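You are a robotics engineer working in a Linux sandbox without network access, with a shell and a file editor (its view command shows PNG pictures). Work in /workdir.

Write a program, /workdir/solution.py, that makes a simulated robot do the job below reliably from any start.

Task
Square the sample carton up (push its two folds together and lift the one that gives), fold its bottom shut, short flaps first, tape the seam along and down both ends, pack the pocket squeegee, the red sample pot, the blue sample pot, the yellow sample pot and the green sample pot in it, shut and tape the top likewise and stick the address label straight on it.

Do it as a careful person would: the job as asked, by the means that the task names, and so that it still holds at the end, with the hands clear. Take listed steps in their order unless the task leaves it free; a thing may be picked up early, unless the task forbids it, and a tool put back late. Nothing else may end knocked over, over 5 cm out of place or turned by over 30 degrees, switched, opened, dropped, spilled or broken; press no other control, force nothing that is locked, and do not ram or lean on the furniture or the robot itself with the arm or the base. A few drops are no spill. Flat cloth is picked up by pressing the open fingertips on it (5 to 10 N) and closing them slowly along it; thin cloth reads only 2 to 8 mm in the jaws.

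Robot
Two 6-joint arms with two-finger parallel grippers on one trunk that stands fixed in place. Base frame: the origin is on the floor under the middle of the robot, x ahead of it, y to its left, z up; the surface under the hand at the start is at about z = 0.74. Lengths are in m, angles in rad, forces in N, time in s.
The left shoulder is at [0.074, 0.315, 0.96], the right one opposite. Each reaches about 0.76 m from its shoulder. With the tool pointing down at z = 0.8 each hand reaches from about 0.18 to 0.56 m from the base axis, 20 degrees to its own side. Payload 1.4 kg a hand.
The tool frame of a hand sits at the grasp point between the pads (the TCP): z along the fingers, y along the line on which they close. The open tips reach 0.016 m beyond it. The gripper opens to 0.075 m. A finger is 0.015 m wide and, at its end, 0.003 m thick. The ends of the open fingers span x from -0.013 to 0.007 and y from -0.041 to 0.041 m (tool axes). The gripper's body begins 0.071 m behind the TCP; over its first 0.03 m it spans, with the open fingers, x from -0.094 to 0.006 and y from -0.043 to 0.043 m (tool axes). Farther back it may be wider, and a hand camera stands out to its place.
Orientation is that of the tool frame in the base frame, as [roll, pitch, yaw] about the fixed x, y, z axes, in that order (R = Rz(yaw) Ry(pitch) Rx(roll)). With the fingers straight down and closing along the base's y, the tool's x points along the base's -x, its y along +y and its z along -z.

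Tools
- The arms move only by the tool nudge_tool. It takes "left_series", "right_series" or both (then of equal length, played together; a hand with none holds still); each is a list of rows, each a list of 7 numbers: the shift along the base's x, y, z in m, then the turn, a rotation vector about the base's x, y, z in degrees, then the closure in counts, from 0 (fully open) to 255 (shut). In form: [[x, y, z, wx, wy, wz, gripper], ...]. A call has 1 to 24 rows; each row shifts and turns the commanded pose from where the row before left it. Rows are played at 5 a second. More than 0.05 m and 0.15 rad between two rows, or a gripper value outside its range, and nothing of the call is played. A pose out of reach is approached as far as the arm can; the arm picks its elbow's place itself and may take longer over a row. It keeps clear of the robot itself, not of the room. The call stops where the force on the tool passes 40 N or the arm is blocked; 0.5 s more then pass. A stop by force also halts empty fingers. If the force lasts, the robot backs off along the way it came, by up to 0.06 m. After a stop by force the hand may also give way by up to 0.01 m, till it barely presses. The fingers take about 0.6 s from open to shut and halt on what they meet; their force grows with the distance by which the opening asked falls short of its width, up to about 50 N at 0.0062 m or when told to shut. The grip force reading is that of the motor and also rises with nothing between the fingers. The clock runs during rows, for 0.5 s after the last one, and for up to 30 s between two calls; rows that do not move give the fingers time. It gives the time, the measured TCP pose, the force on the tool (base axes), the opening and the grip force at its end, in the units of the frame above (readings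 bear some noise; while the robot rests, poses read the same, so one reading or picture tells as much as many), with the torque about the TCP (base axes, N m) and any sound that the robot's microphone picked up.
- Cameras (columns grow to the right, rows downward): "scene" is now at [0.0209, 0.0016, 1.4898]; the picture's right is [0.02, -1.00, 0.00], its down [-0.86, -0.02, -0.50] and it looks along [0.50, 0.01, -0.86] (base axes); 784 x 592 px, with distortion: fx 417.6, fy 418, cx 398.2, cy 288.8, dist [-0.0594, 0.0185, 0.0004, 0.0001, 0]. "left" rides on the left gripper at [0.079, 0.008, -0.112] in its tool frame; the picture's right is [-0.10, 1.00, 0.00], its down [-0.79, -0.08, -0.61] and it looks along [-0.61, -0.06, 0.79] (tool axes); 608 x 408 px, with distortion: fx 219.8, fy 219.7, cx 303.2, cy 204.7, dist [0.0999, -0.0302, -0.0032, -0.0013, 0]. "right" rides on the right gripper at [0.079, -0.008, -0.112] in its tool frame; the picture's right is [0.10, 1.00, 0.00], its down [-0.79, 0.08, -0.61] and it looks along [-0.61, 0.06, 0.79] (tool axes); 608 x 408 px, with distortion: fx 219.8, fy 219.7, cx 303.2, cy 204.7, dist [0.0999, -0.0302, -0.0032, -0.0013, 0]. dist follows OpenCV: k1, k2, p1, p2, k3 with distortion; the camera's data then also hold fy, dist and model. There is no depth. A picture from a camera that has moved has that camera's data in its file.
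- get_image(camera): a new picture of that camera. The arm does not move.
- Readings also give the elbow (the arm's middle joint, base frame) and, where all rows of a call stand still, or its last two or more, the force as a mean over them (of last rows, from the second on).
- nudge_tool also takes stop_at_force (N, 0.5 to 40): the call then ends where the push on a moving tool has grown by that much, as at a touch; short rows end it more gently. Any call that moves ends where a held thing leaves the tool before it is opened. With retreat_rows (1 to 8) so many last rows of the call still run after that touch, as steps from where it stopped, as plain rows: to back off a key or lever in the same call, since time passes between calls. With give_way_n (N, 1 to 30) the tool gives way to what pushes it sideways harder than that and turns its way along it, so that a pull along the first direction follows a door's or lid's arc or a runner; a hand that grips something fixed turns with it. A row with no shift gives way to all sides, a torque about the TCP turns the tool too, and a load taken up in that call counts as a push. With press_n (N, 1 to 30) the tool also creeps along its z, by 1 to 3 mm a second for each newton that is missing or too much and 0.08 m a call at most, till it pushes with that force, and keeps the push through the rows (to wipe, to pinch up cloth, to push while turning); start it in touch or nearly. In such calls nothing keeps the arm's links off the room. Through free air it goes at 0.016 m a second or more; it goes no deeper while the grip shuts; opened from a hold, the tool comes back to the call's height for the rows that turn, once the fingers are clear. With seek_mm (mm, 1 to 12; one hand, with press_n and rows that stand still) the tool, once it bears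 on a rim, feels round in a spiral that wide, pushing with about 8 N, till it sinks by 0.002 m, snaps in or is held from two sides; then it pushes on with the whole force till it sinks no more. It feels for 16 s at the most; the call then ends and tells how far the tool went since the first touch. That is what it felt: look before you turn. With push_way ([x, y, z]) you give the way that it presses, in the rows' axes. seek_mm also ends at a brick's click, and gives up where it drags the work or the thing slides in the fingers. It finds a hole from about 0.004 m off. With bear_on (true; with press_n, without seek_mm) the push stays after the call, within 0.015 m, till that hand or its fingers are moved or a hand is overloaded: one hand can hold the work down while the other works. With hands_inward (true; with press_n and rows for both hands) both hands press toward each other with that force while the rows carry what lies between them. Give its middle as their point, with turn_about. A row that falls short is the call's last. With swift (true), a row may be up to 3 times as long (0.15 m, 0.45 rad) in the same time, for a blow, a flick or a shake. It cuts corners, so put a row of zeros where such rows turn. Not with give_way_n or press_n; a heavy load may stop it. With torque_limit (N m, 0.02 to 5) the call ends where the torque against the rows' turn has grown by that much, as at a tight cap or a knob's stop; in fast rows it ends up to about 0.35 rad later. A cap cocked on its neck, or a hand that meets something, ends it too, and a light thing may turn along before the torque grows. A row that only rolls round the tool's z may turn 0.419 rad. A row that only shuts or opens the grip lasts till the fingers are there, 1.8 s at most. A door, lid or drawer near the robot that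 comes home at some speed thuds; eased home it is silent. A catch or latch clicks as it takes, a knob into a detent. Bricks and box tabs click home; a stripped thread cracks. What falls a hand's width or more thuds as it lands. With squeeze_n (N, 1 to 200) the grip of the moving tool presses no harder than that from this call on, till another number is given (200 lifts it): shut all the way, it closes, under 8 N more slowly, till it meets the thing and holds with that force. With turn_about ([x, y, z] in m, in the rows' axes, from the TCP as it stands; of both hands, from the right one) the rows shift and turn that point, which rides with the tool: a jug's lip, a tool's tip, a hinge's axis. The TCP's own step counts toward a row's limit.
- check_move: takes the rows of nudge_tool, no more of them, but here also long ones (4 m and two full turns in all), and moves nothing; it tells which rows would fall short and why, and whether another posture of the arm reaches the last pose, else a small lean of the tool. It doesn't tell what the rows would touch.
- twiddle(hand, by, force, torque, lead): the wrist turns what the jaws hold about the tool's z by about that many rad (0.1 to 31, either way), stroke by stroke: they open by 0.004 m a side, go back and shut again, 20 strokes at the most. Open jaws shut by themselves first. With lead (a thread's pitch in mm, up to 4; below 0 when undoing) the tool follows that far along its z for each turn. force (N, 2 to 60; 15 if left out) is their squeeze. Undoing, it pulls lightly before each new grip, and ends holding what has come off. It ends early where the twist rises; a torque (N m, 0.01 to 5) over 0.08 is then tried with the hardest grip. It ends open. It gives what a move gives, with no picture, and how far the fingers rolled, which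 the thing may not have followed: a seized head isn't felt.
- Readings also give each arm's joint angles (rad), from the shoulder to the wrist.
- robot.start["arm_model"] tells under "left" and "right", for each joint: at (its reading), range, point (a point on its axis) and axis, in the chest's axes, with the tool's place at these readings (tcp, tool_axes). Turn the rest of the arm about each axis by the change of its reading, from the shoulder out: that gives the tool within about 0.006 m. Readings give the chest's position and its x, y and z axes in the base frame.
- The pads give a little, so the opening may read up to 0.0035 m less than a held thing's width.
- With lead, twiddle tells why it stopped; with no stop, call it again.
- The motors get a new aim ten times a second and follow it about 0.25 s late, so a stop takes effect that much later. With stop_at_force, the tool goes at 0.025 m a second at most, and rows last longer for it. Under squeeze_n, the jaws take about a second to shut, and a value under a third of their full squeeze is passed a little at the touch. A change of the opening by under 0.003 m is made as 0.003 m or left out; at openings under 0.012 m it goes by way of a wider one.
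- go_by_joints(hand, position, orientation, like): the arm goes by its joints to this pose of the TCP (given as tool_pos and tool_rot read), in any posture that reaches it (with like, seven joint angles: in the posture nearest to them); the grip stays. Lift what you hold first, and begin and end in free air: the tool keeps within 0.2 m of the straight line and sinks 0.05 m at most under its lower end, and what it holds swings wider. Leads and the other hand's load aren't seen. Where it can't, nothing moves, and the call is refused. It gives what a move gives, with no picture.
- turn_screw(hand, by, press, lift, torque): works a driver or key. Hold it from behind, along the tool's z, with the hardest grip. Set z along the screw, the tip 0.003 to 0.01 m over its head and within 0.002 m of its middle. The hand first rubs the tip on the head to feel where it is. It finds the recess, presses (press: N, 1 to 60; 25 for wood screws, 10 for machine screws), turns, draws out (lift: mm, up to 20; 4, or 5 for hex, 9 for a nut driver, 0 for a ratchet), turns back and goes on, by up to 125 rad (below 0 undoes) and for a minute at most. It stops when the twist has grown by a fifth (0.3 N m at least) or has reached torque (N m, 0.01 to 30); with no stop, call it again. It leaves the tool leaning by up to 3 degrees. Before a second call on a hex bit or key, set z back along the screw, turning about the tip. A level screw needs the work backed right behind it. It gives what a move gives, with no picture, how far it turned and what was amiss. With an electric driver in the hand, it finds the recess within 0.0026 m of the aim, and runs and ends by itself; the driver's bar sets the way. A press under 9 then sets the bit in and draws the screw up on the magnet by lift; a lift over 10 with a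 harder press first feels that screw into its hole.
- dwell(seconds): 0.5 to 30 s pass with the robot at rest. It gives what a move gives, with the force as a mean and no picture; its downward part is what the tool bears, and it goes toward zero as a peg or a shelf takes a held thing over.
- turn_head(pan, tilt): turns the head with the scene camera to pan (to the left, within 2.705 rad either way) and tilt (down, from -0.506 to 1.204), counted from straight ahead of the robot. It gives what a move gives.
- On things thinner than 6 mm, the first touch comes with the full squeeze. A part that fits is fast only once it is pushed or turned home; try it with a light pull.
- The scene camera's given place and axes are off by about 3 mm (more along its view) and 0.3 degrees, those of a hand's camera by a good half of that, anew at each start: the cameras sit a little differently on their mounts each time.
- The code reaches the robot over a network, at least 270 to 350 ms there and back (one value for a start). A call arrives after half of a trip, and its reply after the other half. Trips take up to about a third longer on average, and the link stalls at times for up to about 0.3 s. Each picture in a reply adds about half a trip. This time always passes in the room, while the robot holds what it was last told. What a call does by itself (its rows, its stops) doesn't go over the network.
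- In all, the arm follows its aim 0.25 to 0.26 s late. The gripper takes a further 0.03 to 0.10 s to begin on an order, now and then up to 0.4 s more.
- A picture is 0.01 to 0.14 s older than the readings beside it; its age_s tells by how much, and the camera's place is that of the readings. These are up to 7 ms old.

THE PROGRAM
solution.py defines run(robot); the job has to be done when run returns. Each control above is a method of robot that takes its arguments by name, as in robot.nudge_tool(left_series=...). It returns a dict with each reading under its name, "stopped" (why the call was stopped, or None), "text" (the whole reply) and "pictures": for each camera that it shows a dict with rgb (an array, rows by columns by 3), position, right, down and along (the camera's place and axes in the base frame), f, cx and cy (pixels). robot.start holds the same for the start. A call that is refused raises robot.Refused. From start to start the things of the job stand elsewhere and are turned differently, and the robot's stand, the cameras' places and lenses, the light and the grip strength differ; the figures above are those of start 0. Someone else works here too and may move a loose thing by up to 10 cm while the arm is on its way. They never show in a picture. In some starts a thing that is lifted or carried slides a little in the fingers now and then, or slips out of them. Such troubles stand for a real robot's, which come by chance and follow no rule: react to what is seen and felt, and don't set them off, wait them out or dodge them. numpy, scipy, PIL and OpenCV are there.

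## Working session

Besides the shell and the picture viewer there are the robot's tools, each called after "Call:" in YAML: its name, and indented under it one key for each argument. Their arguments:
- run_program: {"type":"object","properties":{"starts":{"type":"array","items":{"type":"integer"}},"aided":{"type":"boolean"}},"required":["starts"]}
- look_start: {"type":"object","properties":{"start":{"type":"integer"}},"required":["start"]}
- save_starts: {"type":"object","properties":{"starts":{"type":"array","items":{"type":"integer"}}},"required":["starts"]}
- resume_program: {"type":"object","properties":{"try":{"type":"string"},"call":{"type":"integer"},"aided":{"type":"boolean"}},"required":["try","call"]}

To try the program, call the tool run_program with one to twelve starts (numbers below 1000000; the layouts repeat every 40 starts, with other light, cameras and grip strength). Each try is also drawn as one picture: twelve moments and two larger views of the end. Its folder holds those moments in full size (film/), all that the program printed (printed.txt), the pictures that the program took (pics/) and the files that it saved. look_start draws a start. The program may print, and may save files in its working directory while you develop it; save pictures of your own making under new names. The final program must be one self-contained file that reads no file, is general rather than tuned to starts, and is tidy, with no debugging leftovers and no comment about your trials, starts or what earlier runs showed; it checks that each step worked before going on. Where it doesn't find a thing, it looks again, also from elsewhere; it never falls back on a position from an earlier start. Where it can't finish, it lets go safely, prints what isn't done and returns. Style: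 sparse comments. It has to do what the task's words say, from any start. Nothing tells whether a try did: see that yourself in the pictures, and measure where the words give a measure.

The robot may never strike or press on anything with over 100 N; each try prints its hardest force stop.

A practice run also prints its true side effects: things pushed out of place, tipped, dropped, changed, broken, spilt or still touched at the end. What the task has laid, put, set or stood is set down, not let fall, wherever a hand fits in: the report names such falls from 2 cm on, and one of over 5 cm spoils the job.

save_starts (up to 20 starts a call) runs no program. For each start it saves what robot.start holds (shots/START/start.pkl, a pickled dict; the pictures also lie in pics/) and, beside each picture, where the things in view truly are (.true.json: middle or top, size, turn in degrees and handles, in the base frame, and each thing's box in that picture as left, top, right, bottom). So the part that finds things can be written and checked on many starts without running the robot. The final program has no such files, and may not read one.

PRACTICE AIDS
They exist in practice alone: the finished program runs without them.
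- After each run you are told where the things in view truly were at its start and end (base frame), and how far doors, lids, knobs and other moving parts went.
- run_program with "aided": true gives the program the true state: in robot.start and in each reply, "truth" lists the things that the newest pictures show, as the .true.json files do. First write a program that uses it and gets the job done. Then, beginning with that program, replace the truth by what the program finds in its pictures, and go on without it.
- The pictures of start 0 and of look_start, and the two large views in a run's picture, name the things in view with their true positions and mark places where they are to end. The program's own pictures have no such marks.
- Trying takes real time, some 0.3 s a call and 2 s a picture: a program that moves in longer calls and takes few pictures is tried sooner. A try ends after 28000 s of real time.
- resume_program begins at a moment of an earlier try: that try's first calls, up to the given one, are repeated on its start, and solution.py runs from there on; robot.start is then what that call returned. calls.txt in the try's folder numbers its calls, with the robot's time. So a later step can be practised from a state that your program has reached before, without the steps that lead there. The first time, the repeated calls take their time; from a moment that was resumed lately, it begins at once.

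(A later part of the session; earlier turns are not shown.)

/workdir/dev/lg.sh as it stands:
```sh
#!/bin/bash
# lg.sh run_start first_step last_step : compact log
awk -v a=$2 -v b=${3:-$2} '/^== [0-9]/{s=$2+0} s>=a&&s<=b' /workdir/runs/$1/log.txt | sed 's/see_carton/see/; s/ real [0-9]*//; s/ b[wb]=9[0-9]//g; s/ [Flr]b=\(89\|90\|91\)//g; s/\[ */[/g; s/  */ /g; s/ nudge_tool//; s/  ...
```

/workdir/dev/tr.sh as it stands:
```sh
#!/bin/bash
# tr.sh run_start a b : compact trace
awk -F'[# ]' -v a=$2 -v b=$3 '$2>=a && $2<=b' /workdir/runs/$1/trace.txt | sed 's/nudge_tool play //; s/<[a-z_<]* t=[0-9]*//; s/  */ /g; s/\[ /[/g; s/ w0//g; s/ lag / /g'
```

Call:
run_program:
  starts: [90,88,89,91,92,93,94,96,97,98]
  aided: true

```text
start 90: the program ran to its end; ended at 2096 s after 968 calls; force stops 0; side effects: none; picture: runs/083_start90/film.png
truly, at the start (base frame, m): sample carton middle [0.452, 0.03, 0.742], turned -93.0 degrees; pocket squeegee middle [0.637, 0.424, 0.755], turned 161.0 degrees; sample carton inside top [0.408, 0.032, 0.818], turned -93.0 degrees; red sample pot middle [0.647, 0.335, 0.765], turned 146.0 degrees; blue sample pot middle [0.567, 0.368, 0.765], turned 155.0 degrees; yellow sample pot middle [0.614, 0.256, 0.765], turned 164.0 degrees; green sample pot middle [0.535, 0.289, 0.765], turned 173.0 degrees; address label middle [0.634, -0.35, 0.815], turned -90.0 degrees; sample carton back bottom flap middle [0.355, -0.115, 0.751], turned to 0.0 degrees (shut 90.0, open 0.0); sample carton front bottom flap middle [0.363, 0.035, 0.742], turned to 0.0 degrees (shut 90.0, open 0.0); sample carton left bottom flap middle [0.369, 0.065, 0.748], turned to 0.0 degrees (shut 90.0, open 0.0); sample carton back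 wall middle [0.444, -0.12, 0.751], turned to 178.0 degrees (shut 90.0, open 0.0); sample carton left wall middle [0.454, 0.06, 0.748], turned to 2.0 degrees (shut 90.0, open 0.0); sample carton back top flap middle [0.532, -0.125, 0.751], turned to 0.0 degrees (shut 90.0, open 0.0); sample carton front top flap middle [0.541, 0.025, 0.742], turned to 0.0 degrees (shut 90.0, open 0.0); sample carton left top flap middle [0.539, 0.055, 0.748], turned to 0.0 degrees (shut 90.0, open 0.0)
truly, at the end (base frame, m): green sample pot middle [0.381, -0.138, 0.768], turned 82.0 degrees; address label middle [0.385, -0.061, 0.845], turned -2.0 degrees; red tape gun middle [0.507, -0.528, 0.769], turned 23.0 degrees; sample carton right wall middle [0.404, -0.169, 0.792], turned to 88.7 degrees (shut 90.0, open 0.0); sample carton right top flap middle [0.404, -0.131, 0.839], turned to 89.9 degrees (shut 90.0, open 0.0); goods tray middle [0.607, 0.352, 0.746], turned 158.0 degrees
truly, parts that move: sample carton back bottom flap turns from 90 (shut) to 0 (open) degrees: 0 at the start, 0 to 90.4 on the way, 90 at the end; sample carton front bottom flap turns from 90 (shut) to 0 (open) degrees: 0 at the start, -0.6 to 90.4 on the way, 90 at the end; sample carton left bottom flap turns from 90 (shut) to 0 (open) degrees: 0 at the start, 0 to 149.5 on the way, 89.7 at the end; sample carton back wall turns from 90 (shut) to 0 (open) degrees: 178 at the start, 45 to 178 on the way, 91.3 at the end; sample carton left wall turns from 90 (shut) to 0 (open) degrees: 2 at the start, 2 to 135 on the way, 88.7 at the end; sample carton back top flap turns from 90 (shut) to 0 (open) degrees: 0 at the start, -22.5 to 90.4 on the way, 90.2 at the end; sample carton front top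 flap turns from 90 (shut) to 0 (open) degrees: 0 at the start, -12.2 to 90.4 on the way, 90.2 at the end; sample carton left top flap turns from 90 (shut) to 0 (open) degrees: 0 at the start, -47.9 to 150.6 on the way, 91.3 at the end

start 88: the program ran to its end; ended at 2062 s after 959 calls; force stops 0; side effects: none; picture: runs/083_start88/film.png
truly, at the start (base frame, m): sample carton middle [0.542, -0.137, 0.742], turned -93.0 degrees; pocket squeegee middle [0.519, 0.109, 0.755], turned 16.0 degrees; sample carton inside top [0.497, -0.134, 0.818], turned -93.0 degrees; red sample pot middle [0.459, 0.176, 0.765], turned 1.0 degrees; blue sample pot middle [0.543, 0.196, 0.765], turned 10.0 degrees; yellow sample pot middle [0.439, 0.259, 0.765], turned 19.0 degrees; green sample pot middle [0.523, 0.279, 0.765], turned 28.0 degrees; address label middle [0.684, -0.45, 0.815], turned -90.0 degrees; sample carton right bottom flap middle [0.447, -0.312, 0.744], turned to -0.0 degrees (shut 90.0, open 0.0); sample carton back bottom flap middle [0.445, -0.281, 0.751], turned to 0.0 degrees (shut 90.0, open 0.0); red tape gun middle [0.544, -0.584, 0.769], turned 10.0 degrees; sample carton back wall middle [0.534, -0.286, 0.751], turned to 178.0 degrees (shut 90.0, open 0.0); goods tray middle [0.501, 0.186, 0.746], turned 13.0 degrees
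truly, at the end (base frame, m): green sample pot middle [0.428, -0.162, 0.768], turned -95.0 degrees; address label middle [0.431, -0.087, 0.845], turned 0.0 degrees; red tape gun middle [0.547, -0.59, 0.769], turned 23.0 degrees; sample carton right wall middle [0.454, -0.198, 0.792], turned to 89.9 degrees (shut 90.0, open 0.0); sample carton right top flap middle [0.454, -0.16, 0.839], turned to 90.0 degrees (shut 90.0, open 0.0); goods tray middle [0.472, 0.215, 0.746], turned -1.0 degrees
truly, parts that move: sample carton right bottom flap turns from 90 (shut) to 0 (open) degrees: -0 at the start, -0 to 149.4 on the way, 89.7 at the end; sample carton back bottom flap turns from 90 (shut) to 0 (open) degrees: 0 at the start, 0 to 90.4 on the way, 90.1 at the end; sample carton back wall turns from 90 (shut) to 0 (open) degrees: 178 at the start, 45 to 178 on the way, 90.1 at the end; sample carton left bottom flap turns from 90 (shut) to 0 (open) degrees: 0 at the start, 0 to 150.1 on the way, 89.7 at the end; sample carton front bottom flap turns from 90 (shut) to 0 (open) degrees: 0 at the start, -0.4 to 90.4 on the way, 90 at the end; sample carton left wall turns from 90 (shut) to 0 (open) degrees: 2 at the start, 2 to 135 on the way, 89.9 at the end; sample carton left top flap turns from 90 (shut) to 0 (open) degrees: 0 at the start, -44.2 to 150.7 on the way, 91.3 at the end; sample carton front top flap turns from 90 (shut) to 0 (open) degrees: 0 at the start, -12.6 to 90.4 on the way, 90.2 at the end

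start 89: the program ran to its end; ended at 2132 s after 964 calls; force stops 0; side effects: none; picture: runs/083_start89/film.png
truly, at the start (base frame, m): sample carton middle [0.478, -0.06, 0.742], turned -109.0 degrees; pocket squeegee middle [0.514, 0.322, 0.755], turned -101.0 degrees; sample carton inside top [0.436, -0.045, 0.818], turned -109.0 degrees; red sample pot middle [0.601, 0.344, 0.765], turned -116.0 degrees; blue sample pot middle [0.581, 0.261, 0.765], turned -107.0 degrees; yellow sample pot middle [0.684, 0.324, 0.765], turned -98.0 degrees; green sample pot middle [0.663, 0.24, 0.765], turned -89.0 degrees; address label middle [0.588, -0.368, 0.815], turned -100.0 degrees; sample carton back bottom flap middle [0.344, -0.172, 0.751], turned to 0.0 degrees (shut 90.0, open 0.0); sample carton front bottom flap middle [0.394, -0.03, 0.742], turned to 0.0 degrees (shut 90.0, open 0.0); sample carton left bottom flap middle [0.408, -0.003, 0.748], turned to 0.0 degrees (shut 90.0, open 0.0); sample carton right bottom flap middle [0.338, -0.201, 0.744], turned to -0.0 degrees (shut 90.0, open 0.0); sample carton back wall middle [0.428, -0.201, 0.751], turned to 178.0 degrees (shut 90.0, open 0.0); sample carton left wall middle [0.488, -0.032, 0.748], turned to 2.0 degrees (shut 90.0, open 0.0); sample carton left top flap middle [0.568, -0.06, 0.748], turned to 0.0 degrees (shut 90.0, open 0.0); sample carton back top flap middle [0.512, -0.231, 0.751], turned to 0.0 degrees (shut 90.0, open 0.0)
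truly, at the end (base frame, m): sample carton middle [0.492, -0.054, 0.792], turned -56.0 degrees; red sample pot middle [0.468, -0.079, 0.766], turned 177.0 degrees; yellow sample pot middle [0.511, -0.133, 0.768], turned -149.0 degrees; green sample pot middle [0.45, -0.173, 0.768], turned -143.0 degrees; address label middle [0.588, -0.368, 0.815], turned -100.0 degrees; red tape gun middle [0.538, -0.613, 0.769], turned 55.0 degrees; sample carton back top flap middle [0.393, -0.127, 0.866], turned to 53.1 degrees (shut 90.0, open 0.0); label feeder middle [0.614, -0.372, 0.777], turned -100.0 degrees; sample carton back wall middle [0.368, -0.144, 0.792], turned to 92.5 degrees (shut 90.0, open 0.0); sample carton right top flap middle [0.467, -0.157, 0.84], turned to 88.8 degrees (shut 90.0, open 0.0)
truly, parts that move: sample carton back bottom flap turns from 90 (shut) to 0 (open) degrees: 0 at the start, -1.4 to 90.4 on the way, 90.2 at the end; sample carton front bottom flap turns from 90 (shut) to 0 (open) degrees: 0 at the start, -0.9 to 90.4 on the way, 90 at the end; sample carton left bottom flap turns from 90 (shut) to 0 (open) degrees: 0 at the start, 0 to 150.2 on the way, 89.7 at the end; sample carton right bottom flap turns from 90 (shut) to 0 (open) degrees: -0 at the start, -0.1 to 150.2 on the way, 89.7 at the end; sample carton back wall turns from 90 (shut) to 0 (open) degrees: 178 at the start, 45 to 178 on the way, 92.5 at the end; sample carton left wall turns from 90 (shut) to 0 (open) degrees: 2 at the start, 2 to 135 on the way, 87.5 at the end; sample carton left top flap turns from 90 (shut) to 0 (open) degrees: 0 at the start, -48.6 to 151.5 on the way, 92.1 at the end; sample carton back top flap turns from 90 (shut) to 0 (open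) degrees: 0 at the start, -21.1 to 90.3 on the way, 53.1 at the end

start 91: the program ran to its end; ended at 472 s after 206 calls; force stops 0; side effects: none; picture: runs/083_start91/film.png
truly, at the start (base frame, m): sample carton middle [0.424, -0.067, 0.742], turned -86.0 degrees; pocket squeegee middle [0.343, 0.228, 0.755], turned -27.0 degrees; sample carton inside top [0.379, -0.07, 0.818], turned -86.0 degrees; red sample pot middle [0.346, 0.318, 0.765], turned -42.0 degrees; blue sample pot middle [0.42, 0.274, 0.765], turned -33.0 degrees; yellow sample pot middle [0.389, 0.391, 0.765], turned -24.0 degrees; green sample pot middle [0.463, 0.348, 0.765], turned -15.0 degrees; address label middle [0.524, -0.379, 0.815], turned -88.0 degrees; goods tray middle [0.383, 0.296, 0.746], turned -30.0 degrees; sample carton right bottom flap middle [0.351, -0.252, 0.744], turned to -0.0 degrees (shut 90.0, open 0.0); sample carton back bottom flap middle [0.345, -0.222, 0.751], turned to 0.0 degrees (shut 90.0, open 0.0); red tape gun middle [0.466, -0.545, 0.769], turned 7.0 degrees; sample carton right wall middle [0.436, -0.246, 0.744], turned to 2.0 degrees (shut 90.0, open 0.0); sample carton back wall middle [0.434, -0.216, 0.751], turned to 178.0 degrees (shut 90.0, open 0.0); label feeder middle [0.55, -0.378, 0.777], turned -88.0 degrees; sample carton left wall middle [0.422, -0.037, 0.748], turned to 2.0 degrees (shut 90.0, open 0.0)
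truly, at the end (base frame, m): pocket squeegee middle [0.343, 0.228, 0.755], turned -27.0 degrees; sample carton inside top [0.379, -0.07, 0.818], turned -86.0 degrees; red sample pot middle [0.346, 0.318, 0.765], turned -42.0 degrees; blue sample pot middle [0.42, 0.274, 0.765], turned -33.0 degrees; yellow sample pot middle [0.389, 0.391, 0.765], turned -24.0 degrees; green sample pot middle [0.463, 0.348, 0.765], turned -15.0 degrees; address label middle [0.524, -0.379, 0.815], turned -88.0 degrees; red tape gun middle [0.466, -0.545, 0.769], turned 7.0 degrees; goods tray middle [0.383, 0.296, 0.746], turned -30.0 degrees; sample carton right bottom flap middle [0.351, -0.252, 0.744], turned to -0.0 degrees (shut 90.0, open 0.0); label feeder middle [0.55, -0.378, 0.777], turned -88.0 degrees; sample carton back bottom flap middle [0.345, -0.222, 0.751], turned to 0.0 degrees (shut 90.0, open 0.0); sample carton right wall middle [0.436, -0.246, 0.744], turned to 2.0 degrees (shut 90.0, open 0.0); sample carton back wall middle [0.434, -0.216, 0.751], turned to 178.0 degrees (shut 90.0, open 0.0)
truly, parts that move: sample carton right bottom flap turns from 90 (shut) to 0 (open) degrees: -0 at the start, -0 to -0 on the way, -0 at the end; sample carton back bottom flap turns from 90 (shut) to 0 (open) degrees: 0 at the start, 0 to 0 on the way, 0 at the end; sample carton right wall turns from 90 (shut) to 0 (open) degrees: 2 at the start, 2 to 2 on the way, 2 at the end; sample carton back wall turns from 90 (shut) to 0 (open) degrees: 178 at the start, 178 to 178 on the way, 178 at the end; sample carton left wall turns from 90 (shut) to 0 (open) degrees: 2 at the start, 2 to 2 on the way, 2 at the end; sample carton left bottom flap turns from 90 (shut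) to 0 (open) degrees: 0 at the start, 0 to 0 on the way, 0 at the end; sample carton front bottom flap turns from 90 (shut) to 0 (open) degrees: 0 at the start, 0 to 0 on the way, 0 at the end; sample carton left top flap turns from 90 (shut) to 0 (open) degrees: 0 at the start, 0 to 0 on the way, 0 at the end

start 92: the program ran to its end; ended at 1962 s after 905 calls; force stops 0; side effects: none; picture: runs/083_start92/film.png
truly, at the start (base frame, m): sample carton middle [0.348, -0.027, 0.742], turned -81.0 degrees; pocket squeegee middle [0.462, 0.339, 0.755], turned -131.0 degrees; sample carton inside top [0.304, -0.034, 0.818], turned -81.0 degrees; red sample pot middle [0.549, 0.315, 0.765], turned -146.0 degrees; blue sample pot middle [0.489, 0.253, 0.765], turned -137.0 degrees; yellow sample pot middle [0.61, 0.256, 0.765], turned -128.0 degrees; green sample pot middle [0.55, 0.194, 0.765], turned -119.0 degrees; address label middle [0.493, -0.398, 0.815], turned -86.0 degrees; sample carton back wall middle [0.371, -0.175, 0.751], turned to 178.0 degrees (shut 90.0, open 0.0); sample carton front bottom flap middle [0.26, -0.041, 0.742], turned to 0.0 degrees (shut 90.0, open 0.0); sample carton back bottom flap middle [0.283, -0.189, 0.751], turned to 0.0 degrees (shut 90.0, open 0.0); sample carton left wall middle [0.343, 0.003, 0.748], turned to 2.0 degrees (shut 90.0, open 0.0); sample carton left bottom flap middle [0.259, -0.011, 0.748], turned to 0.0 degrees (shut 90.0, open 0.0); sample carton front top flap middle [0.435, -0.013, 0.742], turned to 0.0 degrees (shut 90.0, open 0.0); sample carton back top flap middle [0.459, -0.161, 0.751], turned to 0.0 degrees (shut 90.0, open 0.0); sample carton left top flap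 middle [0.427, 0.016, 0.748], turned to 0.0 degrees (shut 90.0, open 0.0)
truly, at the end (base frame, m): sample carton middle [0.486, -0.062, 0.792], turned -92.0 degrees; green sample pot middle [0.382, -0.136, 0.768], turned 154.0 degrees; address label middle [0.377, -0.057, 0.845], turned -1.0 degrees; red tape gun middle [0.413, -0.569, 0.769], turned 14.0 degrees; label feeder middle [0.519, -0.396, 0.777], turned -86.0 degrees; goods tray middle [0.519, 0.284, 0.746], turned -134.0 degrees; sample carton right wall middle [0.406, -0.167, 0.792], turned to 89.4 degrees (shut 90.0, open 0.0); sample carton right top flap middle [0.407, -0.129, 0.839], turned to 90.0 degrees (shut 90.0, open 0.0)
truly, parts that move: sample carton back wall turns from 90 (shut) to 0 (open) degrees: 178 at the start, 45 to 178 on the way, 90.6 at the end; sample carton front bottom flap turns from 90 (shut) to 0 (open) degrees: 0 at the start, -0.9 to 90.5 on the way, 90 at the end; sample carton back bottom flap turns from 90 (shut) to 0 (open) degrees: 0 at the start, -0.8 to 90.4 on the way, 90.2 at the end; sample carton left wall turns from 90 (shut) to 0 (open) degrees: 2 at the start, 2 to 135 on the way, 89.4 at the end; sample carton left bottom flap turns from 90 (shut) to 0 (open) degrees: 0 at the start, -0.5 to 149.7 on the way, 89.8 at the end; sample carton front top flap turns from 90 (shut) to 0 (open) degrees: 0 at the start, -13.1 to 90.4 on the way, 90.3 at the end; sample carton back top flap turns from 90 (shut) to 0 (open) degrees: 0 at the start, -22.5 to 90.5 on the way, 90.3 at the end; sample carton left top flap turns from 90 (shut) to 0 (open) degrees: 0 at the start, -48.3 to 151.4 on the way, 91.9 at the end

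start 93: the program ran to its end; ended at 2283 s after 1068 calls; force stops 2, the hardest at 45 N; side effects: none; picture: runs/083_start93/film.png
truly, at the start (base frame, m): sample carton middle [0.35, -0.091, 0.742], turned -91.0 degrees; pocket squeegee middle [0.393, 0.201, 0.755], turned -85.0 degrees; sample carton inside top [0.305, -0.09, 0.818], turned -91.0 degrees; red sample pot middle [0.471, 0.246, 0.765], turned -100.0 degrees; blue sample pot middle [0.473, 0.16, 0.765], turned -91.0 degrees; yellow sample pot middle [0.556, 0.249, 0.765], turned -82.0 degrees; green sample pot middle [0.558, 0.163, 0.765], turned -73.0 degrees; address label middle [0.43, -0.466, 0.815], turned -110.0 degrees; sample carton left wall middle [0.351, -0.06, 0.748], turned to 2.0 degrees (shut 90.0, open 0.0); sample carton left bottom flap middle [0.266, -0.059, 0.748], turned to 0.0 degrees (shut 90.0, open 0.0); sample carton front bottom flap middle [0.261, -0.089, 0.742], turned to 0.0 degrees (shut 90.0, open 0.0); sample carton back wall middle [0.347, -0.24, 0.751], turned to 178.0 degrees (shut 90.0, open 0.0); sample carton left top flap middle [0.436, -0.062, 0.748], turned to 0.0 degrees (shut 90.0, open 0.0); sample carton back bottom flap middle [0.258, -0.238, 0.751], turned to 0.0 degrees (shut 90.0, open 0.0); sample carton front top flap middle [0.439, -0.092, 0.742], turned to 0.0 degrees (shut 90.0, open 0.0); goods tray middle [0.472, 0.203, 0.746], turned -88.0 degrees
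truly, at the end (base frame, m): green sample pot middle [0.376, -0.135, 0.768], turned -165.0 degrees; address label middle [0.378, -0.066, 0.845], turned -2.0 degrees; red tape gun middle [0.367, -0.631, 0.769], turned 1.0 degrees; label feeder middle [0.439, -0.483, 0.777], turned -98.0 degrees; sample carton right top flap middle [0.403, -0.133, 0.839], turned to 89.9 degrees (shut 90.0, open 0.0); goods tray middle [0.472, 0.203, 0.746], turned -88.0 degrees
truly, parts that move: sample carton left wall turns from 90 (shut) to 0 (open) degrees: 2 at the start, 2 to 135 on the way, 90.4 at the end; sample carton left bottom flap turns from 90 (shut) to 0 (open) degrees: 0 at the start, 0 to 150.9 on the way, 89.8 at the end; sample carton front bottom flap turns from 90 (shut) to 0 (open) degrees: 0 at the start, 0 to 90.5 on the way, 90 at the end; sample carton back wall turns from 90 (shut) to 0 (open) degrees: 178 at the start, 45 to 178 on the way, 89.6 at the end; sample carton left top flap turns from 90 (shut) to 0 (open) degrees: 0 at the start, -46.5 to 151.5 on the way, 91.9 at the end; sample carton back bottom flap turns from 90 (shut) to 0 (open) degrees: 0 at the start, 0 to 90.5 on the way, 90.3 at the end; sample carton front top flap turns from 90 (shut) to 0 (open) degrees: 0 at the start, -11.2 to 90.5 on the way, 90.2 at the end; sample carton back top flap turns from 90 (shut) to 0 (open) degrees: 0 at the start, -22.9 to 90.4 on the way, 90.2 at the end

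start 94: the program ran to its end; ended at 1871 s after 867 calls; force stops 0; side effects: none; picture: runs/083_start94/film.png
truly, at the start (base frame, m): sample carton middle [0.467, -0.148, 0.742], turned -75.0 degrees; pocket squeegee middle [0.433, 0.227, 0.755], turned -126.0 degrees; sample carton inside top [0.424, -0.159, 0.818], turned -75.0 degrees; red sample pot middle [0.521, 0.212, 0.765], turned -141.0 degrees; blue sample pot middle [0.468, 0.145, 0.765], turned -132.0 degrees; yellow sample pot middle [0.588, 0.159, 0.765], turned -123.0 degrees; green sample pot middle [0.534, 0.091, 0.765], turned -114.0 degrees; address label middle [0.585, -0.486, 0.815], turned -74.0 degrees; sample carton left bottom flap middle [0.378, -0.14, 0.748], turned to 0.0 degrees (shut 90.0, open 0.0); sample carton front bottom flap middle [0.382, -0.17, 0.742], turned to 0.0 degrees (shut 90.0, open 0.0); sample carton left wall middle [0.46, -0.118, 0.748], turned to 2.0 degrees (shut 90.0, open 0.0); sample carton back bottom flap middle [0.42, -0.315, 0.751], turned to 0.0 degrees (shut 90.0, open 0.0); sample carton back wall middle [0.506, -0.292, 0.751], turned to 178.0 degrees (shut 90.0, open 0.0); sample carton left top flap middle [0.542, -0.097, 0.748], turned to 0.0 degrees (shut 90.0, open 0.0); sample carton front top flap middle [0.553, -0.125, 0.742], turned to 0.0 degrees (shut 90.0, open 0.0); sample carton back top flap middle [0.592, -0.27, 0.751], turned to 0.0 degrees (shut 90.0, open 0.0)
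truly, at the end (base frame, m): sample carton middle [0.486, -0.062, 0.792], turned -93.0 degrees; green sample pot middle [0.382, -0.135, 0.768], turned 179.0 degrees; address label middle [0.378, -0.064, 0.845], turned -2.0 degrees; red tape gun middle [0.486, -0.642, 0.769], turned 15.0 degrees; label feeder middle [0.61, -0.478, 0.777], turned -74.0 degrees; sample carton right wall middle [0.403, -0.168, 0.792], turned to 87.6 degrees (shut 90.0, open 0.0); sample carton right top flap middle [0.404, -0.13, 0.839], turned to 89.9 degrees (shut 90.0, open 0.0)
truly, parts that move: sample carton left bottom flap turns from 90 (shut) to 0 (open) degrees: 0 at the start, 0 to 149.8 on the way, 89.7 at the end; sample carton front bottom flap turns from 90 (shut) to 0 (open) degrees: 0 at the start, 0 to 90.4 on the way, 90 at the end; sample carton left wall turns from 90 (shut) to 0 (open) degrees: 2 at the start, 2 to 135 on the way, 87.6 at the end; sample carton back bottom flap turns from 90 (shut) to 0 (open) degrees: 0 at the start, 0 to 90.4 on the way, 90.2 at the end; sample carton back wall turns from 90 (shut) to 0 (open) degrees: 178 at the start, 45 to 178 on the way, 92.4 at the end; sample carton left top flap turns from 90 (shut) to 0 (open) degrees: 0 at the start, -50 to 149.7 on the way, 90.8 at the end; sample carton front top flap turns from 90 (shut) to 0 (open) degrees: 0 at the start, -14.3 to 90.4 on the way, 90.2 at the end; sample carton back top flap turns from 90 (shut) to 0 (open) degrees: 0 at the start, -21.7 to 90.3 on the way, 90.2 at the end

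start 96: the program ran to its end; ended at 2056 s after 921 calls; force stops 0; side effects: none; picture: runs/083_start96/film.png
truly, at the start (base frame, m): sample carton middle [0.407, -0.03, 0.742], turned -85.0 degrees; pocket squeegee middle [0.456, 0.258, 0.755], turned 105.0 degrees; sample carton inside top [0.363, -0.034, 0.818], turned -85.0 degrees; red sample pot middle [0.387, 0.2, 0.765], turned 90.0 degrees; blue sample pot middle [0.37, 0.285, 0.765], turned 99.0 degrees; yellow sample pot middle [0.304, 0.183, 0.765], turned 108.0 degrees; green sample pot middle [0.287, 0.268, 0.765], turned 117.0 degrees; address label middle [0.483, -0.394, 0.815], turned -91.0 degrees; goods tray middle [0.379, 0.243, 0.746], turned 102.0 degrees; sample carton left bottom flap middle [0.32, -0.007, 0.748], turned to 0.0 degrees (shut 90.0, open 0.0); sample carton front bottom flap middle [0.319, -0.038, 0.742], turned to 0.0 degrees (shut 90.0, open 0.0); sample carton left wall middle [0.405, 0.0, 0.748], turned to 2.0 degrees (shut 90.0, open 0.0); sample carton back bottom flap middle [0.331, -0.187, 0.751], turned to 0.0 degrees (shut 90.0, open 0.0); sample carton back wall middle [0.419, -0.18, 0.751], turned to 178.0 degrees (shut 90.0, open 0.0); sample carton left top flap middle [0.49, 0.006, 0.748], turned to 0.0 degrees (shut 90.0, open 0.0); sample carton front top flap middle [0.496, -0.023, 0.742], turned to 0.0 degrees (shut 90.0, open 0.0)
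truly, at the end (base frame, m): sample carton middle [0.486, -0.065, 0.792], turned -90.0 degrees; green sample pot middle [0.387, -0.137, 0.768], turned 93.0 degrees; address label middle [0.382, -0.063, 0.845], turned 0.0 degrees; red tape gun middle [0.411, -0.557, 0.769], turned 12.0 degrees; label feeder middle [0.509, -0.394, 0.777], turned -91.0 degrees; goods tray middle [0.378, 0.242, 0.746], turned 102.0 degrees; sample carton right top flap middle [0.41, -0.132, 0.839], turned to 89.9 degrees (shut 90.0, open 0.0)
truly, parts that move: sample carton left bottom flap turns from 90 (shut) to 0 (open) degrees: 0 at the start, 0 to 150.7 on the way, 89.7 at the end; sample carton front bottom flap turns from 90 (shut) to 0 (open) degrees: 0 at the start, -0.8 to 90.4 on the way, 90 at the end; sample carton left wall turns from 90 (shut) to 0 (open) degrees: 2 at the start, 2 to 135 on the way, 91.2 at the end; sample carton back bottom flap turns from 90 (shut) to 0 (open) degrees: 0 at the start, 0 to 90.4 on the way, 90 at the end; sample carton back wall turns from 90 (shut) to 0 (open) degrees: 178 at the start, 45 to 178 on the way, 88.8 at the end; sample carton left top flap turns from 90 (shut) to 0 (open) degrees: 0 at the start, -48.5 to 151.1 on the way, 91.7 at the end; sample carton front top flap turns from 90 (shut) to 0 (open) degrees: 0 at the start, -14.4 to 90.4 on the way, 90.2 at the end; sample carton back top flap turns from 90 (shut) to 0 (open) degrees: 0 at the start, -22.6 to 90.4 on the way, 90.2 at the end

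start 97: the program ran to its end; ended at 1457 s after 692 calls; force stops 0; side effects: none; picture: runs/083_start97/film.png
truly, at the start (base frame, m): sample carton middle [0.484, 0.081, 0.742], turned -108.0 degrees; pocket squeegee middle [0.69, 0.421, 0.755], turned 134.0 degrees; sample carton inside top [0.441, 0.094, 0.818], turned -108.0 degrees; red sample pot middle [0.658, 0.337, 0.765], turned 119.0 degrees; blue sample pot middle [0.602, 0.402, 0.765], turned 128.0 degrees; yellow sample pot middle [0.593, 0.281, 0.765], turned 137.0 degrees; green sample pot middle [0.537, 0.347, 0.765], turned 146.0 degrees; address label middle [0.634, -0.3, 0.815], turned -90.0 degrees; sample carton back bottom flap middle [0.353, -0.035, 0.751], turned to 0.0 degrees (shut 90.0, open 0.0); sample carton back wall middle [0.438, -0.062, 0.751], turned to 178.0 degrees (shut 90.0, open 0.0); sample carton front bottom flap middle [0.399, 0.108, 0.742], turned to 0.0 degrees (shut 90.0, open 0.0); sample carton left bottom flap middle [0.412, 0.135, 0.748], turned to 0.0 degrees (shut 90.0, open 0.0); sample carton left wall middle [0.493, 0.109, 0.748], turned to 2.0 degrees (shut 90.0, open 0.0); sample carton back top flap middle [0.523, -0.089, 0.751], turned to 0.0 degrees (shut 90.0, open 0.0); sample carton front top flap middle [0.568, 0.054, 0.742], turned to 0.0 degrees (shut 90.0, open 0.0); sample carton left top flap middle [0.574, 0.084, 0.748], turned to 0.0 degrees (shut 90.0, open 0.0)
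truly, at the end (base frame, m): sample carton middle [0.455, -0.01, 0.792], turned -77.0 degrees; pocket squeegee middle [0.719, 0.42, 0.755], turned 132.0 degrees; red sample pot middle [0.668, 0.337, 0.765], turned 118.0 degrees; blue sample pot middle [0.612, 0.403, 0.765], turned 127.0 degrees; yellow sample pot middle [0.602, 0.283, 0.765], turned 136.0 degrees; green sample pot middle [0.547, 0.349, 0.765], turned 145.0 degrees; address label middle [0.634, -0.3, 0.815], turned -90.0 degrees; red tape gun middle [0.496, -0.473, 0.769], turned 28.0 degrees; sample carton right top flap middle [0.409, -0.148, 0.874], turned to -23.7 degrees (shut 90.0, open 0.0); sample carton right wall middle [0.404, -0.134, 0.792], turned to 87.7 degrees (shut 90.0, open 0.0)
truly, parts that move: sample carton back bottom flap turns from 90 (shut) to 0 (open) degrees: 0 at the start, 0 to 90.4 on the way, 90.2 at the end; sample carton back wall turns from 90 (shut) to 0 (open) degrees: 178 at the start, 45 to 178 on the way, 92.3 at the end; sample carton front bottom flap turns from 90 (shut) to 0 (open) degrees: 0 at the start, -1.2 to 90.4 on the way, 90.2 at the end; sample carton left bottom flap turns from 90 (shut) to 0 (open) degrees: 0 at the start, 0 to 150.9 on the way, 89.9 at the end; sample carton left wall turns from 90 (shut) to 0 (open) degrees: 2 at the start, 2 to 135 on the way, 87.7 at the end; sample carton back top flap turns from 90 (shut) to 0 (open) degrees: 0 at the start, -1.2 to 1.8 on the way, 0.5 at the end; sample carton front top flap turns from 90 (shut) to 0 (open) degrees: 0 at the start, -0.8 to 3.6 on the way, 0.8 at the end; sample carton left top flap turns from 90 (shut) to 0 (open) degrees: 0 at the start, -49.7 to 0 on the way, -23.7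 at the end

start 98: the program ran to its end; ended at 1395 s after 668 calls; force stops 0; side effects: none; picture: runs/083_start98/film.png
truly, at the start (base frame, m): sample carton middle [0.478, -0.077, 0.742], turned -103.0 degrees; pocket squeegee middle [0.681, 0.254, 0.755], turned 97.0 degrees; sample carton inside top [0.435, -0.067, 0.818], turned -103.0 degrees; red sample pot middle [0.606, 0.206, 0.765], turned 82.0 degrees; blue sample pot middle [0.599, 0.291, 0.765], turned 91.0 degrees; yellow sample pot middle [0.521, 0.199, 0.765], turned 100.0 degrees; green sample pot middle [0.515, 0.285, 0.765], turned 109.0 degrees; address label middle [0.579, -0.381, 0.815], turned -92.0 degrees; sample carton back bottom flap middle [0.357, -0.202, 0.751], turned to 0.0 degrees (shut 90.0, open 0.0); sample carton front bottom flap middle [0.392, -0.057, 0.742], turned to 0.0 degrees (shut 90.0, open 0.0); sample carton left bottom flap middle [0.402, -0.028, 0.748], turned to 0.0 degrees (shut 90.0, open 0.0); sample carton back wall middle [0.443, -0.223, 0.751], turned to 178.0 degrees (shut 90.0, open 0.0); sample carton left wall middle [0.485, -0.048, 0.748], turned to 2.0 degrees (shut 90.0, open 0.0); goods tray middle [0.603, 0.249, 0.746], turned 94.0 degrees; sample carton back top flap middle [0.53, -0.244, 0.751], turned to 0.0 degrees (shut 90.0, open 0.0); sample carton front top flap middle [0.565, -0.098, 0.742], turned to 0.0 degrees (shut 90.0, open 0.0)
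truly, at the end (base frame, m): sample carton middle [0.458, -0.006, 0.792], turned -77.0 degrees; pocket squeegee middle [0.707, 0.249, 0.755], turned 94.0 degrees; red sample pot middle [0.615, 0.203, 0.765], turned 82.0 degrees; blue sample pot middle [0.609, 0.289, 0.765], turned 91.0 degrees; yellow sample pot middle [0.531, 0.197, 0.765], turned 100.0 degrees; green sample pot middle [0.525, 0.283, 0.765], turned 109.0 degrees; address label middle [0.579, -0.381, 0.815], turned -92.0 degrees; red tape gun middle [0.491, -0.567, 0.769], turned 25.0 degrees; sample carton right top flap middle [0.411, -0.142, 0.875], turned to -21.1 degrees (shut 90.0, open 0.0); label feeder middle [0.605, -0.382, 0.777], turned -92.0 degrees; sample carton left top flap middle [0.356, 0.096, 0.874], turned to -25.5 degrees (shut 90.0, open 0.0)
truly, parts that move: sample carton back bottom flap turns from 90 (shut) to 0 (open) degrees: 0 at the start, 0 to 90.4 on the way, 90.2 at the end; sample carton front bottom flap turns from 90 (shut) to 0 (open) degrees: 0 at the start, -0.5 to 90.4 on the way, 90.2 at the end; sample carton left bottom flap turns from 90 (shut) to 0 (open) degrees: 0 at the start, 0 to 150.5 on the way, 89.9 at the end; sample carton back wall turns from 90 (shut) to 0 (open) degrees: 178 at the start, 45 to 178 on the way, 91.6 at the end; sample carton left wall turns from 90 (shut) to 0 (open) degrees: 2 at the start, 2 to 135 on the way, 88.4 at the end; sample carton back top flap turns from 90 (shut) to 0 (open) degrees: 0 at the start, -0.7 to 0.7 on the way, 0.6 at the end; sample carton front top flap turns from 90 (shut) to 0 (open) degrees: 0 at the start, -0.4 to 1.7 on the way, 0.8 at the end; sample carton left top flap turns from 90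 (shut) to 0 (open) degrees: 0 at the start, -47.1 to 0 on the way, -25.5 at the end
```

```bash
cd /workdir/dev; set -f; for s in 90 88 89 91 92 93 94 96 97 98; do echo "--- $s"; grep -h "\*\*\|Error" ../runs/083_start$s/log.txt | cut -c1-170; done; echo; W=130 ./lg.sh 083_start98 8 8 | head -24;  W=130 ./lg.sh 083_start90 8 8 | head -24; W=130 ./lg.sh 083_start91 0 0 | head -20
```

```text
--- 90
--- 88
--- 89
  ** #801 TROUBLE an arm was stopped play<move<rise<take_gun<tape<attempt
  ** #874 TROUBLE the tape gun could not be gripped lift_gun<take_gun<tape<attempt
  ** #919 TROUBLE the tape gun could not be gripped lift_gun<take_gun<tape<attempt
  ** #964 TROUBLE the tape gun could not be gripped lift_gun<take_gun<tape<attempt
--- 91
  ** #50 TROUBLE not found: squeegee, tray search<take_stock<attempt
  ** #102 TROUBLE not found: squeegee, tray search<take_stock<attempt
  ** #153 TROUBLE not found: squeegee, tray search<take_stock<attempt
  ** #205 TROUBLE not found: squeegee, tray search<take_stock<attempt
    r = f(*a, **k)
--- 92
--- 93
  ** #70 TROUBLE an arm was stopped play<move<through<open_tube<square_up<attempt
  ** #84 TROUBLE an arm was stopped play<move<through<open_tube<square_up<attempt
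--- 94
--- 96
  ** #572 TROUBLE an arm was stopped play<move<rise<pick<pack<attempt
--- 97
  ** #530 TROUBLE the squeegee is not where it was seen hover<pick<pack<attempt
  ** #584 TROUBLE the squeegee is not where it was seen hover<pick<pack<attempt
  ** #638 TROUBLE the squeegee is not where it was seen hover<pick<pack<attempt
  ** #692 TROUBLE the squeegee is not where it was seen hover<pick<pack<attempt
    r = f(*a, **k)
--- 98
  ** #506 TROUBLE the squeegee is not where it was seen hover<pick<pack<attempt
  ** #560 TROUBLE the squeegee is not where it was seen hover<pick<pack<attempt
  ** #614 TROUBLE the squeegee is not where it was seen hover<pick<pack<attempt
  ** #668 TROUBLE the squeegee is not where it was seen hover<pick<pack<attempt
    r = f(*a, **k)

== 8 pack the squeegee call 441 t=990
 #455 see [381 -24 -78.1 88.5 0 -25 0 -26] 0.83 | T lt=-26 rt=-21
 arranged [381 -24 -78.1] need 15 stand 25 clamp 29
 search squeegee [679 255 98.7] err [-2 1 1.7]
 grip squeegee [-62. 16. 35.] room 6
 search squeegee [688 251 96.7] err [-2 0 1.7]
 grip squeegee [-63. 16. 40.] room 6
 search squeegee [694 251 93.5] err [-3 0 -1.5]
 grip squeegee [-63. 18. 41.] room 6
 search squeegee [694 251 93.0] err [-3 0 -2.0]
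 grip squeegee [-67. 21. 37.] room 7
 search squeegee [699 249 93.7] err [-3 0 -1.3]
 grip squeegee [-66. 21. 41.] room 7
 search squeegee [699 250 92.5] err [-4 -0 -1.5]
 ** #506 TROUBLE the squeegee is not where it was seen hover<pick<pack<attempt
 #508 see [381 -24 -77.8 88.5 0 -25 0 -26] 0.80 | T lt=-26 rt=-21
 arranged [381 -24 -77.8] need 15 stand 25 clamp 28
 search squeegee [699 249 92.9] err [-4 -1 -1.1]
 grip squeegee [-61. 18. 43.] room 6
 search squeegee [700 249 92.9] err [-3 -1 -1.1]
 grip squeegee [-61. 18. 43.] room 6
 search squeegee [700 249 92.9] err [-3 -1 -1.1]
 grip squeegee [-61. 18. 43.] room 6
 search squeegee [699 249 92.9] err [-4 -1 -1.1]
== 8 pack the squeegee call 437 t=1000
 #451 see [382 -27 -77.0 88.5 0 -26 0 -26] 0.71 | T lt=-22 rt=-25
 arranged [382 -27 -77.0] need 13 stand 24 clamp 26
 search squeegee [635 425 160.3] err [-2 1 -0.7]
 grip squeegee [-17. 12. 24.] room 6
 #462 hover squeegee [638 429 161.3] err [1 5 0.3] 0.93
 search squeegee [386 286 176.0] err [-2 -1 1.0]
 grip squeegee [-4. 0. 7.] room 46
 #483 hover squeegee [385 288 174.5] err [-3 1 -0.5] 0.93
 #503 see [381 -28 -76.9 88.5 0 -26 0 -26] 0.72 | T lt=-22 rt=-25
 put_in True {'s': '[-12 -3 758.0 0.0 189]'}
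== 0 look round call 0 t=0
 ** #50 TROUBLE not found: squeegee, tray search<take_stock<attempt
 ** #102 TROUBLE not found: squeegee, tray search<take_stock<attempt
 ** #153 TROUBLE not found: squeegee, tray search<take_stock<attempt
 ** #205 TROUBLE not found: squeegee, tray search<take_stock<attempt
Traceback (most recent call last):
 File "solution.py", line 2702, in run
 job.attempt(step)
 ~~~~~~~~~~~^^^^^^
 File "solution.py", line 2499, in attempt
 return step()
 File "solution.py", line 1505, in take_stock
 self.search('left', *POTS, 'squeegee', 'tray')
 ~~~~~~~~~~~^^^^^^^^^^^^^^^^^^^^^^^^^^^^^^^^^^^
 File "solution.py", line 2583, in _g
 r = f(*a, **k)
 File "solution.py", line 1472, in search
 raise Trouble('not found: ' + ', '.join(name for name in names if name in missing))
<run_path>.Trouble: not found: squeegee, tray
```

```bash
cd /workdir/dev; set -f; ./tr.sh 083_start98 458 478; W=130 ./lg.sh 083_start97 8 8 | head -8; ./tr.sh 083_start97 480 495; set +f; ls ../runs/083_start98/v | grep left | tail -22 | head -3; cat dv.py; grep -h "grip squeegee" ../runs/07[4-9]_*/log.txt ../runs/080_*/log.txt | awk '{print $3,$4,$5,$6,$7,$8}' | tr '\n' ';'
```

```text
#458 hover 
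#459 hover | l [677 261 861] [3 1 7] 1d F [-14 1 -1] w68 
#461 descend | l [678 263 795] [3 0 5] 0d F [-10 -1 0] w68 
#462 descend | l [678 261 792] [3 -2 2] 1d F [-7 0 1] w68 
#463 descend | l [678 263 792] [3 0 2] 1d F [3 0 0] w68 
#464 hover | l [688 260 792] [13 -2 23] 4d F [10 0 4] w68 
#465 rise | l [678 261 858] [3 -2 4] 1d F [-1 0 -1] w68 
#466 park 
#468 hover 
#469 hover | l [685 252 858] [2 -5 4] 1d F [12 1 1] w68 
#471 descend | l [684 256 794] [1 -3 4] 0d F [4 0 1] w68 
#472 descend | l [684 258 790] [1 -1 1] 0d F [-13 0 1] w68 
#473 hover | l [690 259 790] [7 0 21] 2d F [-5 -1 5] w68 
#474 rise | l [685 258 853] [2 -1 0] 0d F [-1 0 -2] w68 
#475 park 
#477 hover 
#478 hover | l [696 259 856] [6 1 2] 0d F [11 0 -1] w68 
== 8 pack the squeegee call 464 t=1044
 #478 see [384 -26 -77.5 88.0 0 -25 0 -27] 0.72 | T lt=-24 rt=-24 rw=88
 arranged [384 -26 -77.5] need 12 stand 25 clamp 29
 search squeegee [690 421 133.3] err [-0 -0 -0.7]
 grip squeegee [-25. 15. 37.] room 6
 search squeegee [699 423 133.7] err [0 1 -0.3]
 grip squeegee [-29. 15. 40.] room 7
 search squeegee [705 424 132.2] err [-1 1 -1.8]
#481 hover 
#482 hover | l [685 424 854] [2 2 1] 0d F [6 2 0] w68 
#484 descend | l [689 427 794] [3 1 5] 1d F [-4 -1 2] w68 
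#485 descend | l [689 428 794] [3 1 4] 1d F [-1 0 2] w68 
#486 descend | l [689 428 793] [4 1 4] 1d F [-5 0 2] w68 
#487 hover | l [696 429 792] [11 2 24] 3d F [-12 -4 7] w68 
#488 rise | l [687 427 846] [2 0 -7] 0d F [-8 -2 -2] w68 
#489 park 
#491 hover 
#492 hover | l [692 428 853] [0 3 0] 0d F [-11 -2 0] w68 
#494 descend | l [698 429 794] [3 1 5] 0d F [-12 -3 2] w68 
#495 descend | l [700 429 794] [5 1 5] 1d F [3 1 1] w68 
0017_left.pkl
0019_left.pkl
0460_left.pkl
import os, pickle, json, sys, glob, time
for _f in ('kin','cam','arms','see','find','room','poses','job','pack'): exec(open(f'/workdir/dev/{_f}.py').read())
np.set_printoptions(precision=4,suppress=True,linewidth=160)
def load(path):
    pic,last,truth=pickle.load(open(path,'rb'))
    return View(pic),last,{t['name']:t for t in (truth or [])}
def lv(run,n):
    f=glob.glob(f'/workdir/runs/{run}*/v/{n:04d}_*.pkl')[0]
    v=View.__new__(View); v.__dict__.update(pickle.load(open(f,'rb'))); v.free,v.slopes,v.backdrop=None,{},None; return v
def start_view(s,cam='scene'):
    d=pickle.load(open(f'/workdir/shots/{s}/start.pkl','rb')); v=View(d['pictures'][cam]); v.name=cam; v.given=v.p,v.R
    v.hands={h:(np.array(d[h+'_tool_pos']),Rotation.from_euler('xyz',d[h+'_tool_rot']).as_matrix(),d[h+'_gripper_width']) for h in SIDE}
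    v.truth={t['name']:t for t in json.load(open(f'/workdir/shots/{s}/pics/000_{cam}.true.json'))['things']}
    return v
def ortho(v,o,ex,ey,ur,vr,res=0.0005,grid=0.01,gain=1.0):
    us=np.arange(ur[0],ur[1]-1e-9,res); vs=np.arange(vr[1],vr[0]+1e-9,-res)
    P=o+us[None,:,None]*ex+vs[:,None,None]*ey
    px=v.project(P).astype(np.float32)
    im=cv2.remap(v.rgb,px[...,0],px[...,1],cv2.INTER_CUBIC)[...,::-1]
    im=(255*(im/255.)**(1/gain)).astype(np.uint8).copy()
    if grid:
        for u in np.arange(np.ceil(ur[0]/grid)*grid,ur[1],grid):
            for w in np.arange(np.ceil(vr[0]/grid)*grid,vr[1],grid):
                c=(int(round((u-ur[0])/res)),int(round((vr[1]-w)/res)))
                big=abs(u/grid/5-round(u/grid/5))<.01 and abs(w/grid/5-round(w/grid/5))<.01
                cv2.circle(im,c,2 if big else 1 if grid/res>25 else 0,(255,255,0),-1)
                if big: cv2.putText(im,f'{u*1000:.0f},{w*1000:.0f}',(c[0]+3,c[1]-3),0,0.33,(255,255,0),1,cv2.LINE_AA)
    return im
def sheet(name,ims,cols):
    H=max(a.shape[0] for a in ims);W=max(a.shape[1] for a in ims)
    ims=[cv2.copyMakeBorder(a,0,H-a.shape[0],0,W-a.shape[1],0) for a in ims]
    while len(ims)%cols: ims.append(np.zeros_like(ims[0]))
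    cv2.imwrite('/workdir/pics/'+name+'.png',np.vstack([np.hstack(ims[i:i+cols]) for i in range(0,len(ims),cols)]))
[39. 5. 8.] room 6 ;[-15. 9. 22.] room 2 ;[-4. 0. 7.] room 58 ;[68. 6. 6.] room 5 ;[-15. 8. 2.] room 5 ;[34. 10. 7.] room 6 ;[28. 0. 7.] room 27 ;[56. 1. 7.] room 3 ;[72. 9. 8.] room 5 ;[19. 0. 7.] room 59 ;[32. 15. 6.] room 3 ;[35. 0. 7.] room 27 ;[-18. 2. 7.] room 6 ;[22. 0. 7.] room 6 ;[60. 12. 2.] room 5 ;[23. 0. 7.] room 69 ;[51. 9. 8.] room 5 ;[13. 0. 7.] room 54 ;[-25. 8. 7.] room 5 ;[15. 10. 7.] room 5 ;[ 0. -0. 11.] room 40;[-11. 8. 4.] room 6 ;[17. 0. 7.] room 49 ;[39. 15. 2.] room 4 ;[11. 0. 7.] room 49 ;[11. 0. 7.] room 49 ;[-53. 0. 7.] room 6 ;[59. 13. 4.] room 5 ;[17. 0. 7.] room 49 ;[85. -4. 7.] room 4 ;[84. 10. 10.] room 4 ;[-14. 0. 7.] room 27 ;[26. 0. 7.] room 9 ;
```

```bash
cd /workdir/dev; set -f; W=130 ./lg.sh 083_start89 15 15 | head -22; ./tr.sh 083_start89 795 845 | cut -c1-100; set +f; ls ../runs/083_start89/v | awk -F_ '$1>780 && $1<850' | tr '\n' ' '
```

```text
== 15 tape the top call 792 t=1797
 arranged [427 -101 -55.7] need 15 stand 26 clamp 16
 #799 hover gun [530 -567 25.5] err [-5 -2 0.5] 1.02
 #801 ['stopped in row 6 (right hand): the held thing left the tool; the commanded pose is now the measured one']
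 ** #801 TROUBLE an arm was stopped play<move<rise<take_gun<tape<attempt
 #816 see [427 -101 -55.7 88.1 59 88 53 88] 0.82 | T [430 -99 792] -144.0 bt=53 rt=89
 arranged [427 -101 -55.7] need 15 stand 26 clamp 16
 search gun [534 -613 57.7] err [-4 0 2.7]
 !! #834 hover<lift_gun<take_gun right margin -1.01 at 19/20 j4
 !! #836 descend<hover<lift_gun right margin -1.06 at 2/3 j4
 !! #837 descend<hover<lift_gun right margin -1.06 at 0/1 j4
 !! #838 descend<hover<lift_gun right margin -1.06 at 0/1 j4
 !! #839 hover<lift_gun<take_gun right margin -1.09 at 0/1 j4
 !! #840 hover<lift_gun<take_gun right margin -1.09 at 0/1 j4
 !! #841 hover<lift_gun<take_gun right margin -1.09 at 0/1 j4
 #841 hover gun [533 -615 56.1] err [-5 -2 1.1] 1.04
 !! #844 rise<lift_gun<take_gun right margin -1.04 at 0/4 j4
 !! #845 park<views<search right margin 0.01 at 0/20 j4
 search gun [535 -613 57.8] err [-3 0 2.8]
 !! #848 hover<lift_gun<take_gun right margin -1.01 at 19/20 j4
 !! #850 descend<hover<lift_gun right margin -1.03 at 2/3 j4
 !! #851 descend<hover<lift_gun right margin -1.03 at 0/1 j4
#795 hover | r [477 -609 852] [-4 -3 4] 1d F [1 0 0] w60 
#797 descend | r [484 -610 791] [-3 -3 5] 0d F [-7 5 2] w60 
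#798 descend | r [488 -607 787] [0 -1 0] 0d F [4 -4 0] w60 
#799 hover | r [488 -606 766] [0 0 0] 0d F [-7 8 2] w60 
#800 lift_gun | r [488 -606 765] [1 0 0] 0d F [-2 1 2] w22 
#801 rise | r [496 -607 902] [8 -1 17] 3d F [0 0 0] 
#802 let_go | r [506 -607 920] [10 0 18] 4d F [6 -6 1] 
#803 rise | r [505 -605 1000] [10 1 18] 4d F [6 -5 3] 
#804 go_by_joints anchor return_gun | r [505 -603 1002] [11 3 19] 4d F [-6 6 -2] 
#805 return_gun | r [492 -607 911] [12 -1 26] 5d F [3 -3 2] 
#806 return_gun | r [495 -608 828] [15 -2 26] 5d F [0 0 1] 
#807 lay_gun | r [494 -611 798] [13 -5 23] 4d F [-5 7 0] 
#808 lay_gun | r [486 -608 784] [4 -2 9] 1d F [0 0 1] 
#809 lay_gun | r [481 -604 774] [0 2 -1] 0d F [1 -1 0] 
#810 lay_gun | r [481 -604 767] [0 2 4] 0d F [0 -1 2] 
#811 lay_gun | r [480 -604 765] [-1 2 2] 1d F [-4 6 7] 
#812 lay_gun | r [480 -603 766] [-2 3 3] 1d F [0 0 7] w60 
#813 rise | r [480 -603 848] [-1 3 -5] 1d F [2 -1 -2] w60 
#814 park 
#815 park 
#817 hover 
#818 hover | r [389 -556 947] [-92 50 99] 59d F [-3 2 -1] w60 
#819 hover | r [480 -608 850] [-1 -3 2] 0d F [1 -2 0] w60 
#821 hover | r [480 -608 850] [-1 -2 2] 0d F [-2 1 0] w60 
#822 hover | r [478 -637 850] [0 0 2] 1d F [-7 9 0] w60 
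#824 descend | r [487 -650 808] [5 -4 20] 2d F [-8 9 3] w60 
#825 descend | r [487 -650 808] [6 -5 19] 3d F [-5 4 7] w60 
#826 descend | r [488 -649 807] [7 -4 18] 2d F [-4 5 9] w60 
#827 hover | r [496 -659 801] [16 -13 34] 6d F [1 -3 11] w60 
#828 rise | r [482 -644 847] [1 1 -5] 1d F [-5 5 0] w60 
#829 park 
#830 park 
#831 turn_head look look 
#833 hover 
#834 hover | r [470 -612 820] [-50 53 -27] 2d F [-4 3 1] w60 
#836 descend | r [459 -603 767] [-58 67 -22] 4d F [-2 0 0] w60 
#837 descend | r [457 -604 766] [-60 65 -22] 5d F [3 -4 0] w60 
#838 descend | r [457 -603 766] [-60 66 -22] 5d F [1 -1 2] w60 
#839 hover | r [456 -604 764] [-61 67 -3] 5d F [-2 2 9] w60 
#840 hover | r [457 -602 763] [-60 68 -4] 5d F [-4 1 9] w60 
#841 hover | r [457 -603 763] [-59 67 -4] 5d F [0 -4 12] w60 
#842 lift_gun | r [470 -614 761] [-47 57 -6] 2d F [0 -1 10] 
#843 lift_gun | r [448 -599 764] [-69 71 -3] 7d F [-3 -2 13] w60 
#844 rise | r [470 -615 823] [-46 52 -34] 3d F [-3 2 1] w60 
#845 park 
0792_scene.pkl 0796_right.pkl 0816_scene.pkl 0820_right.pkl 0823_right.pkl 0832_scene.pkl 0835_right.pkl 0846_scene.pkl 0849_right.pkl 
```

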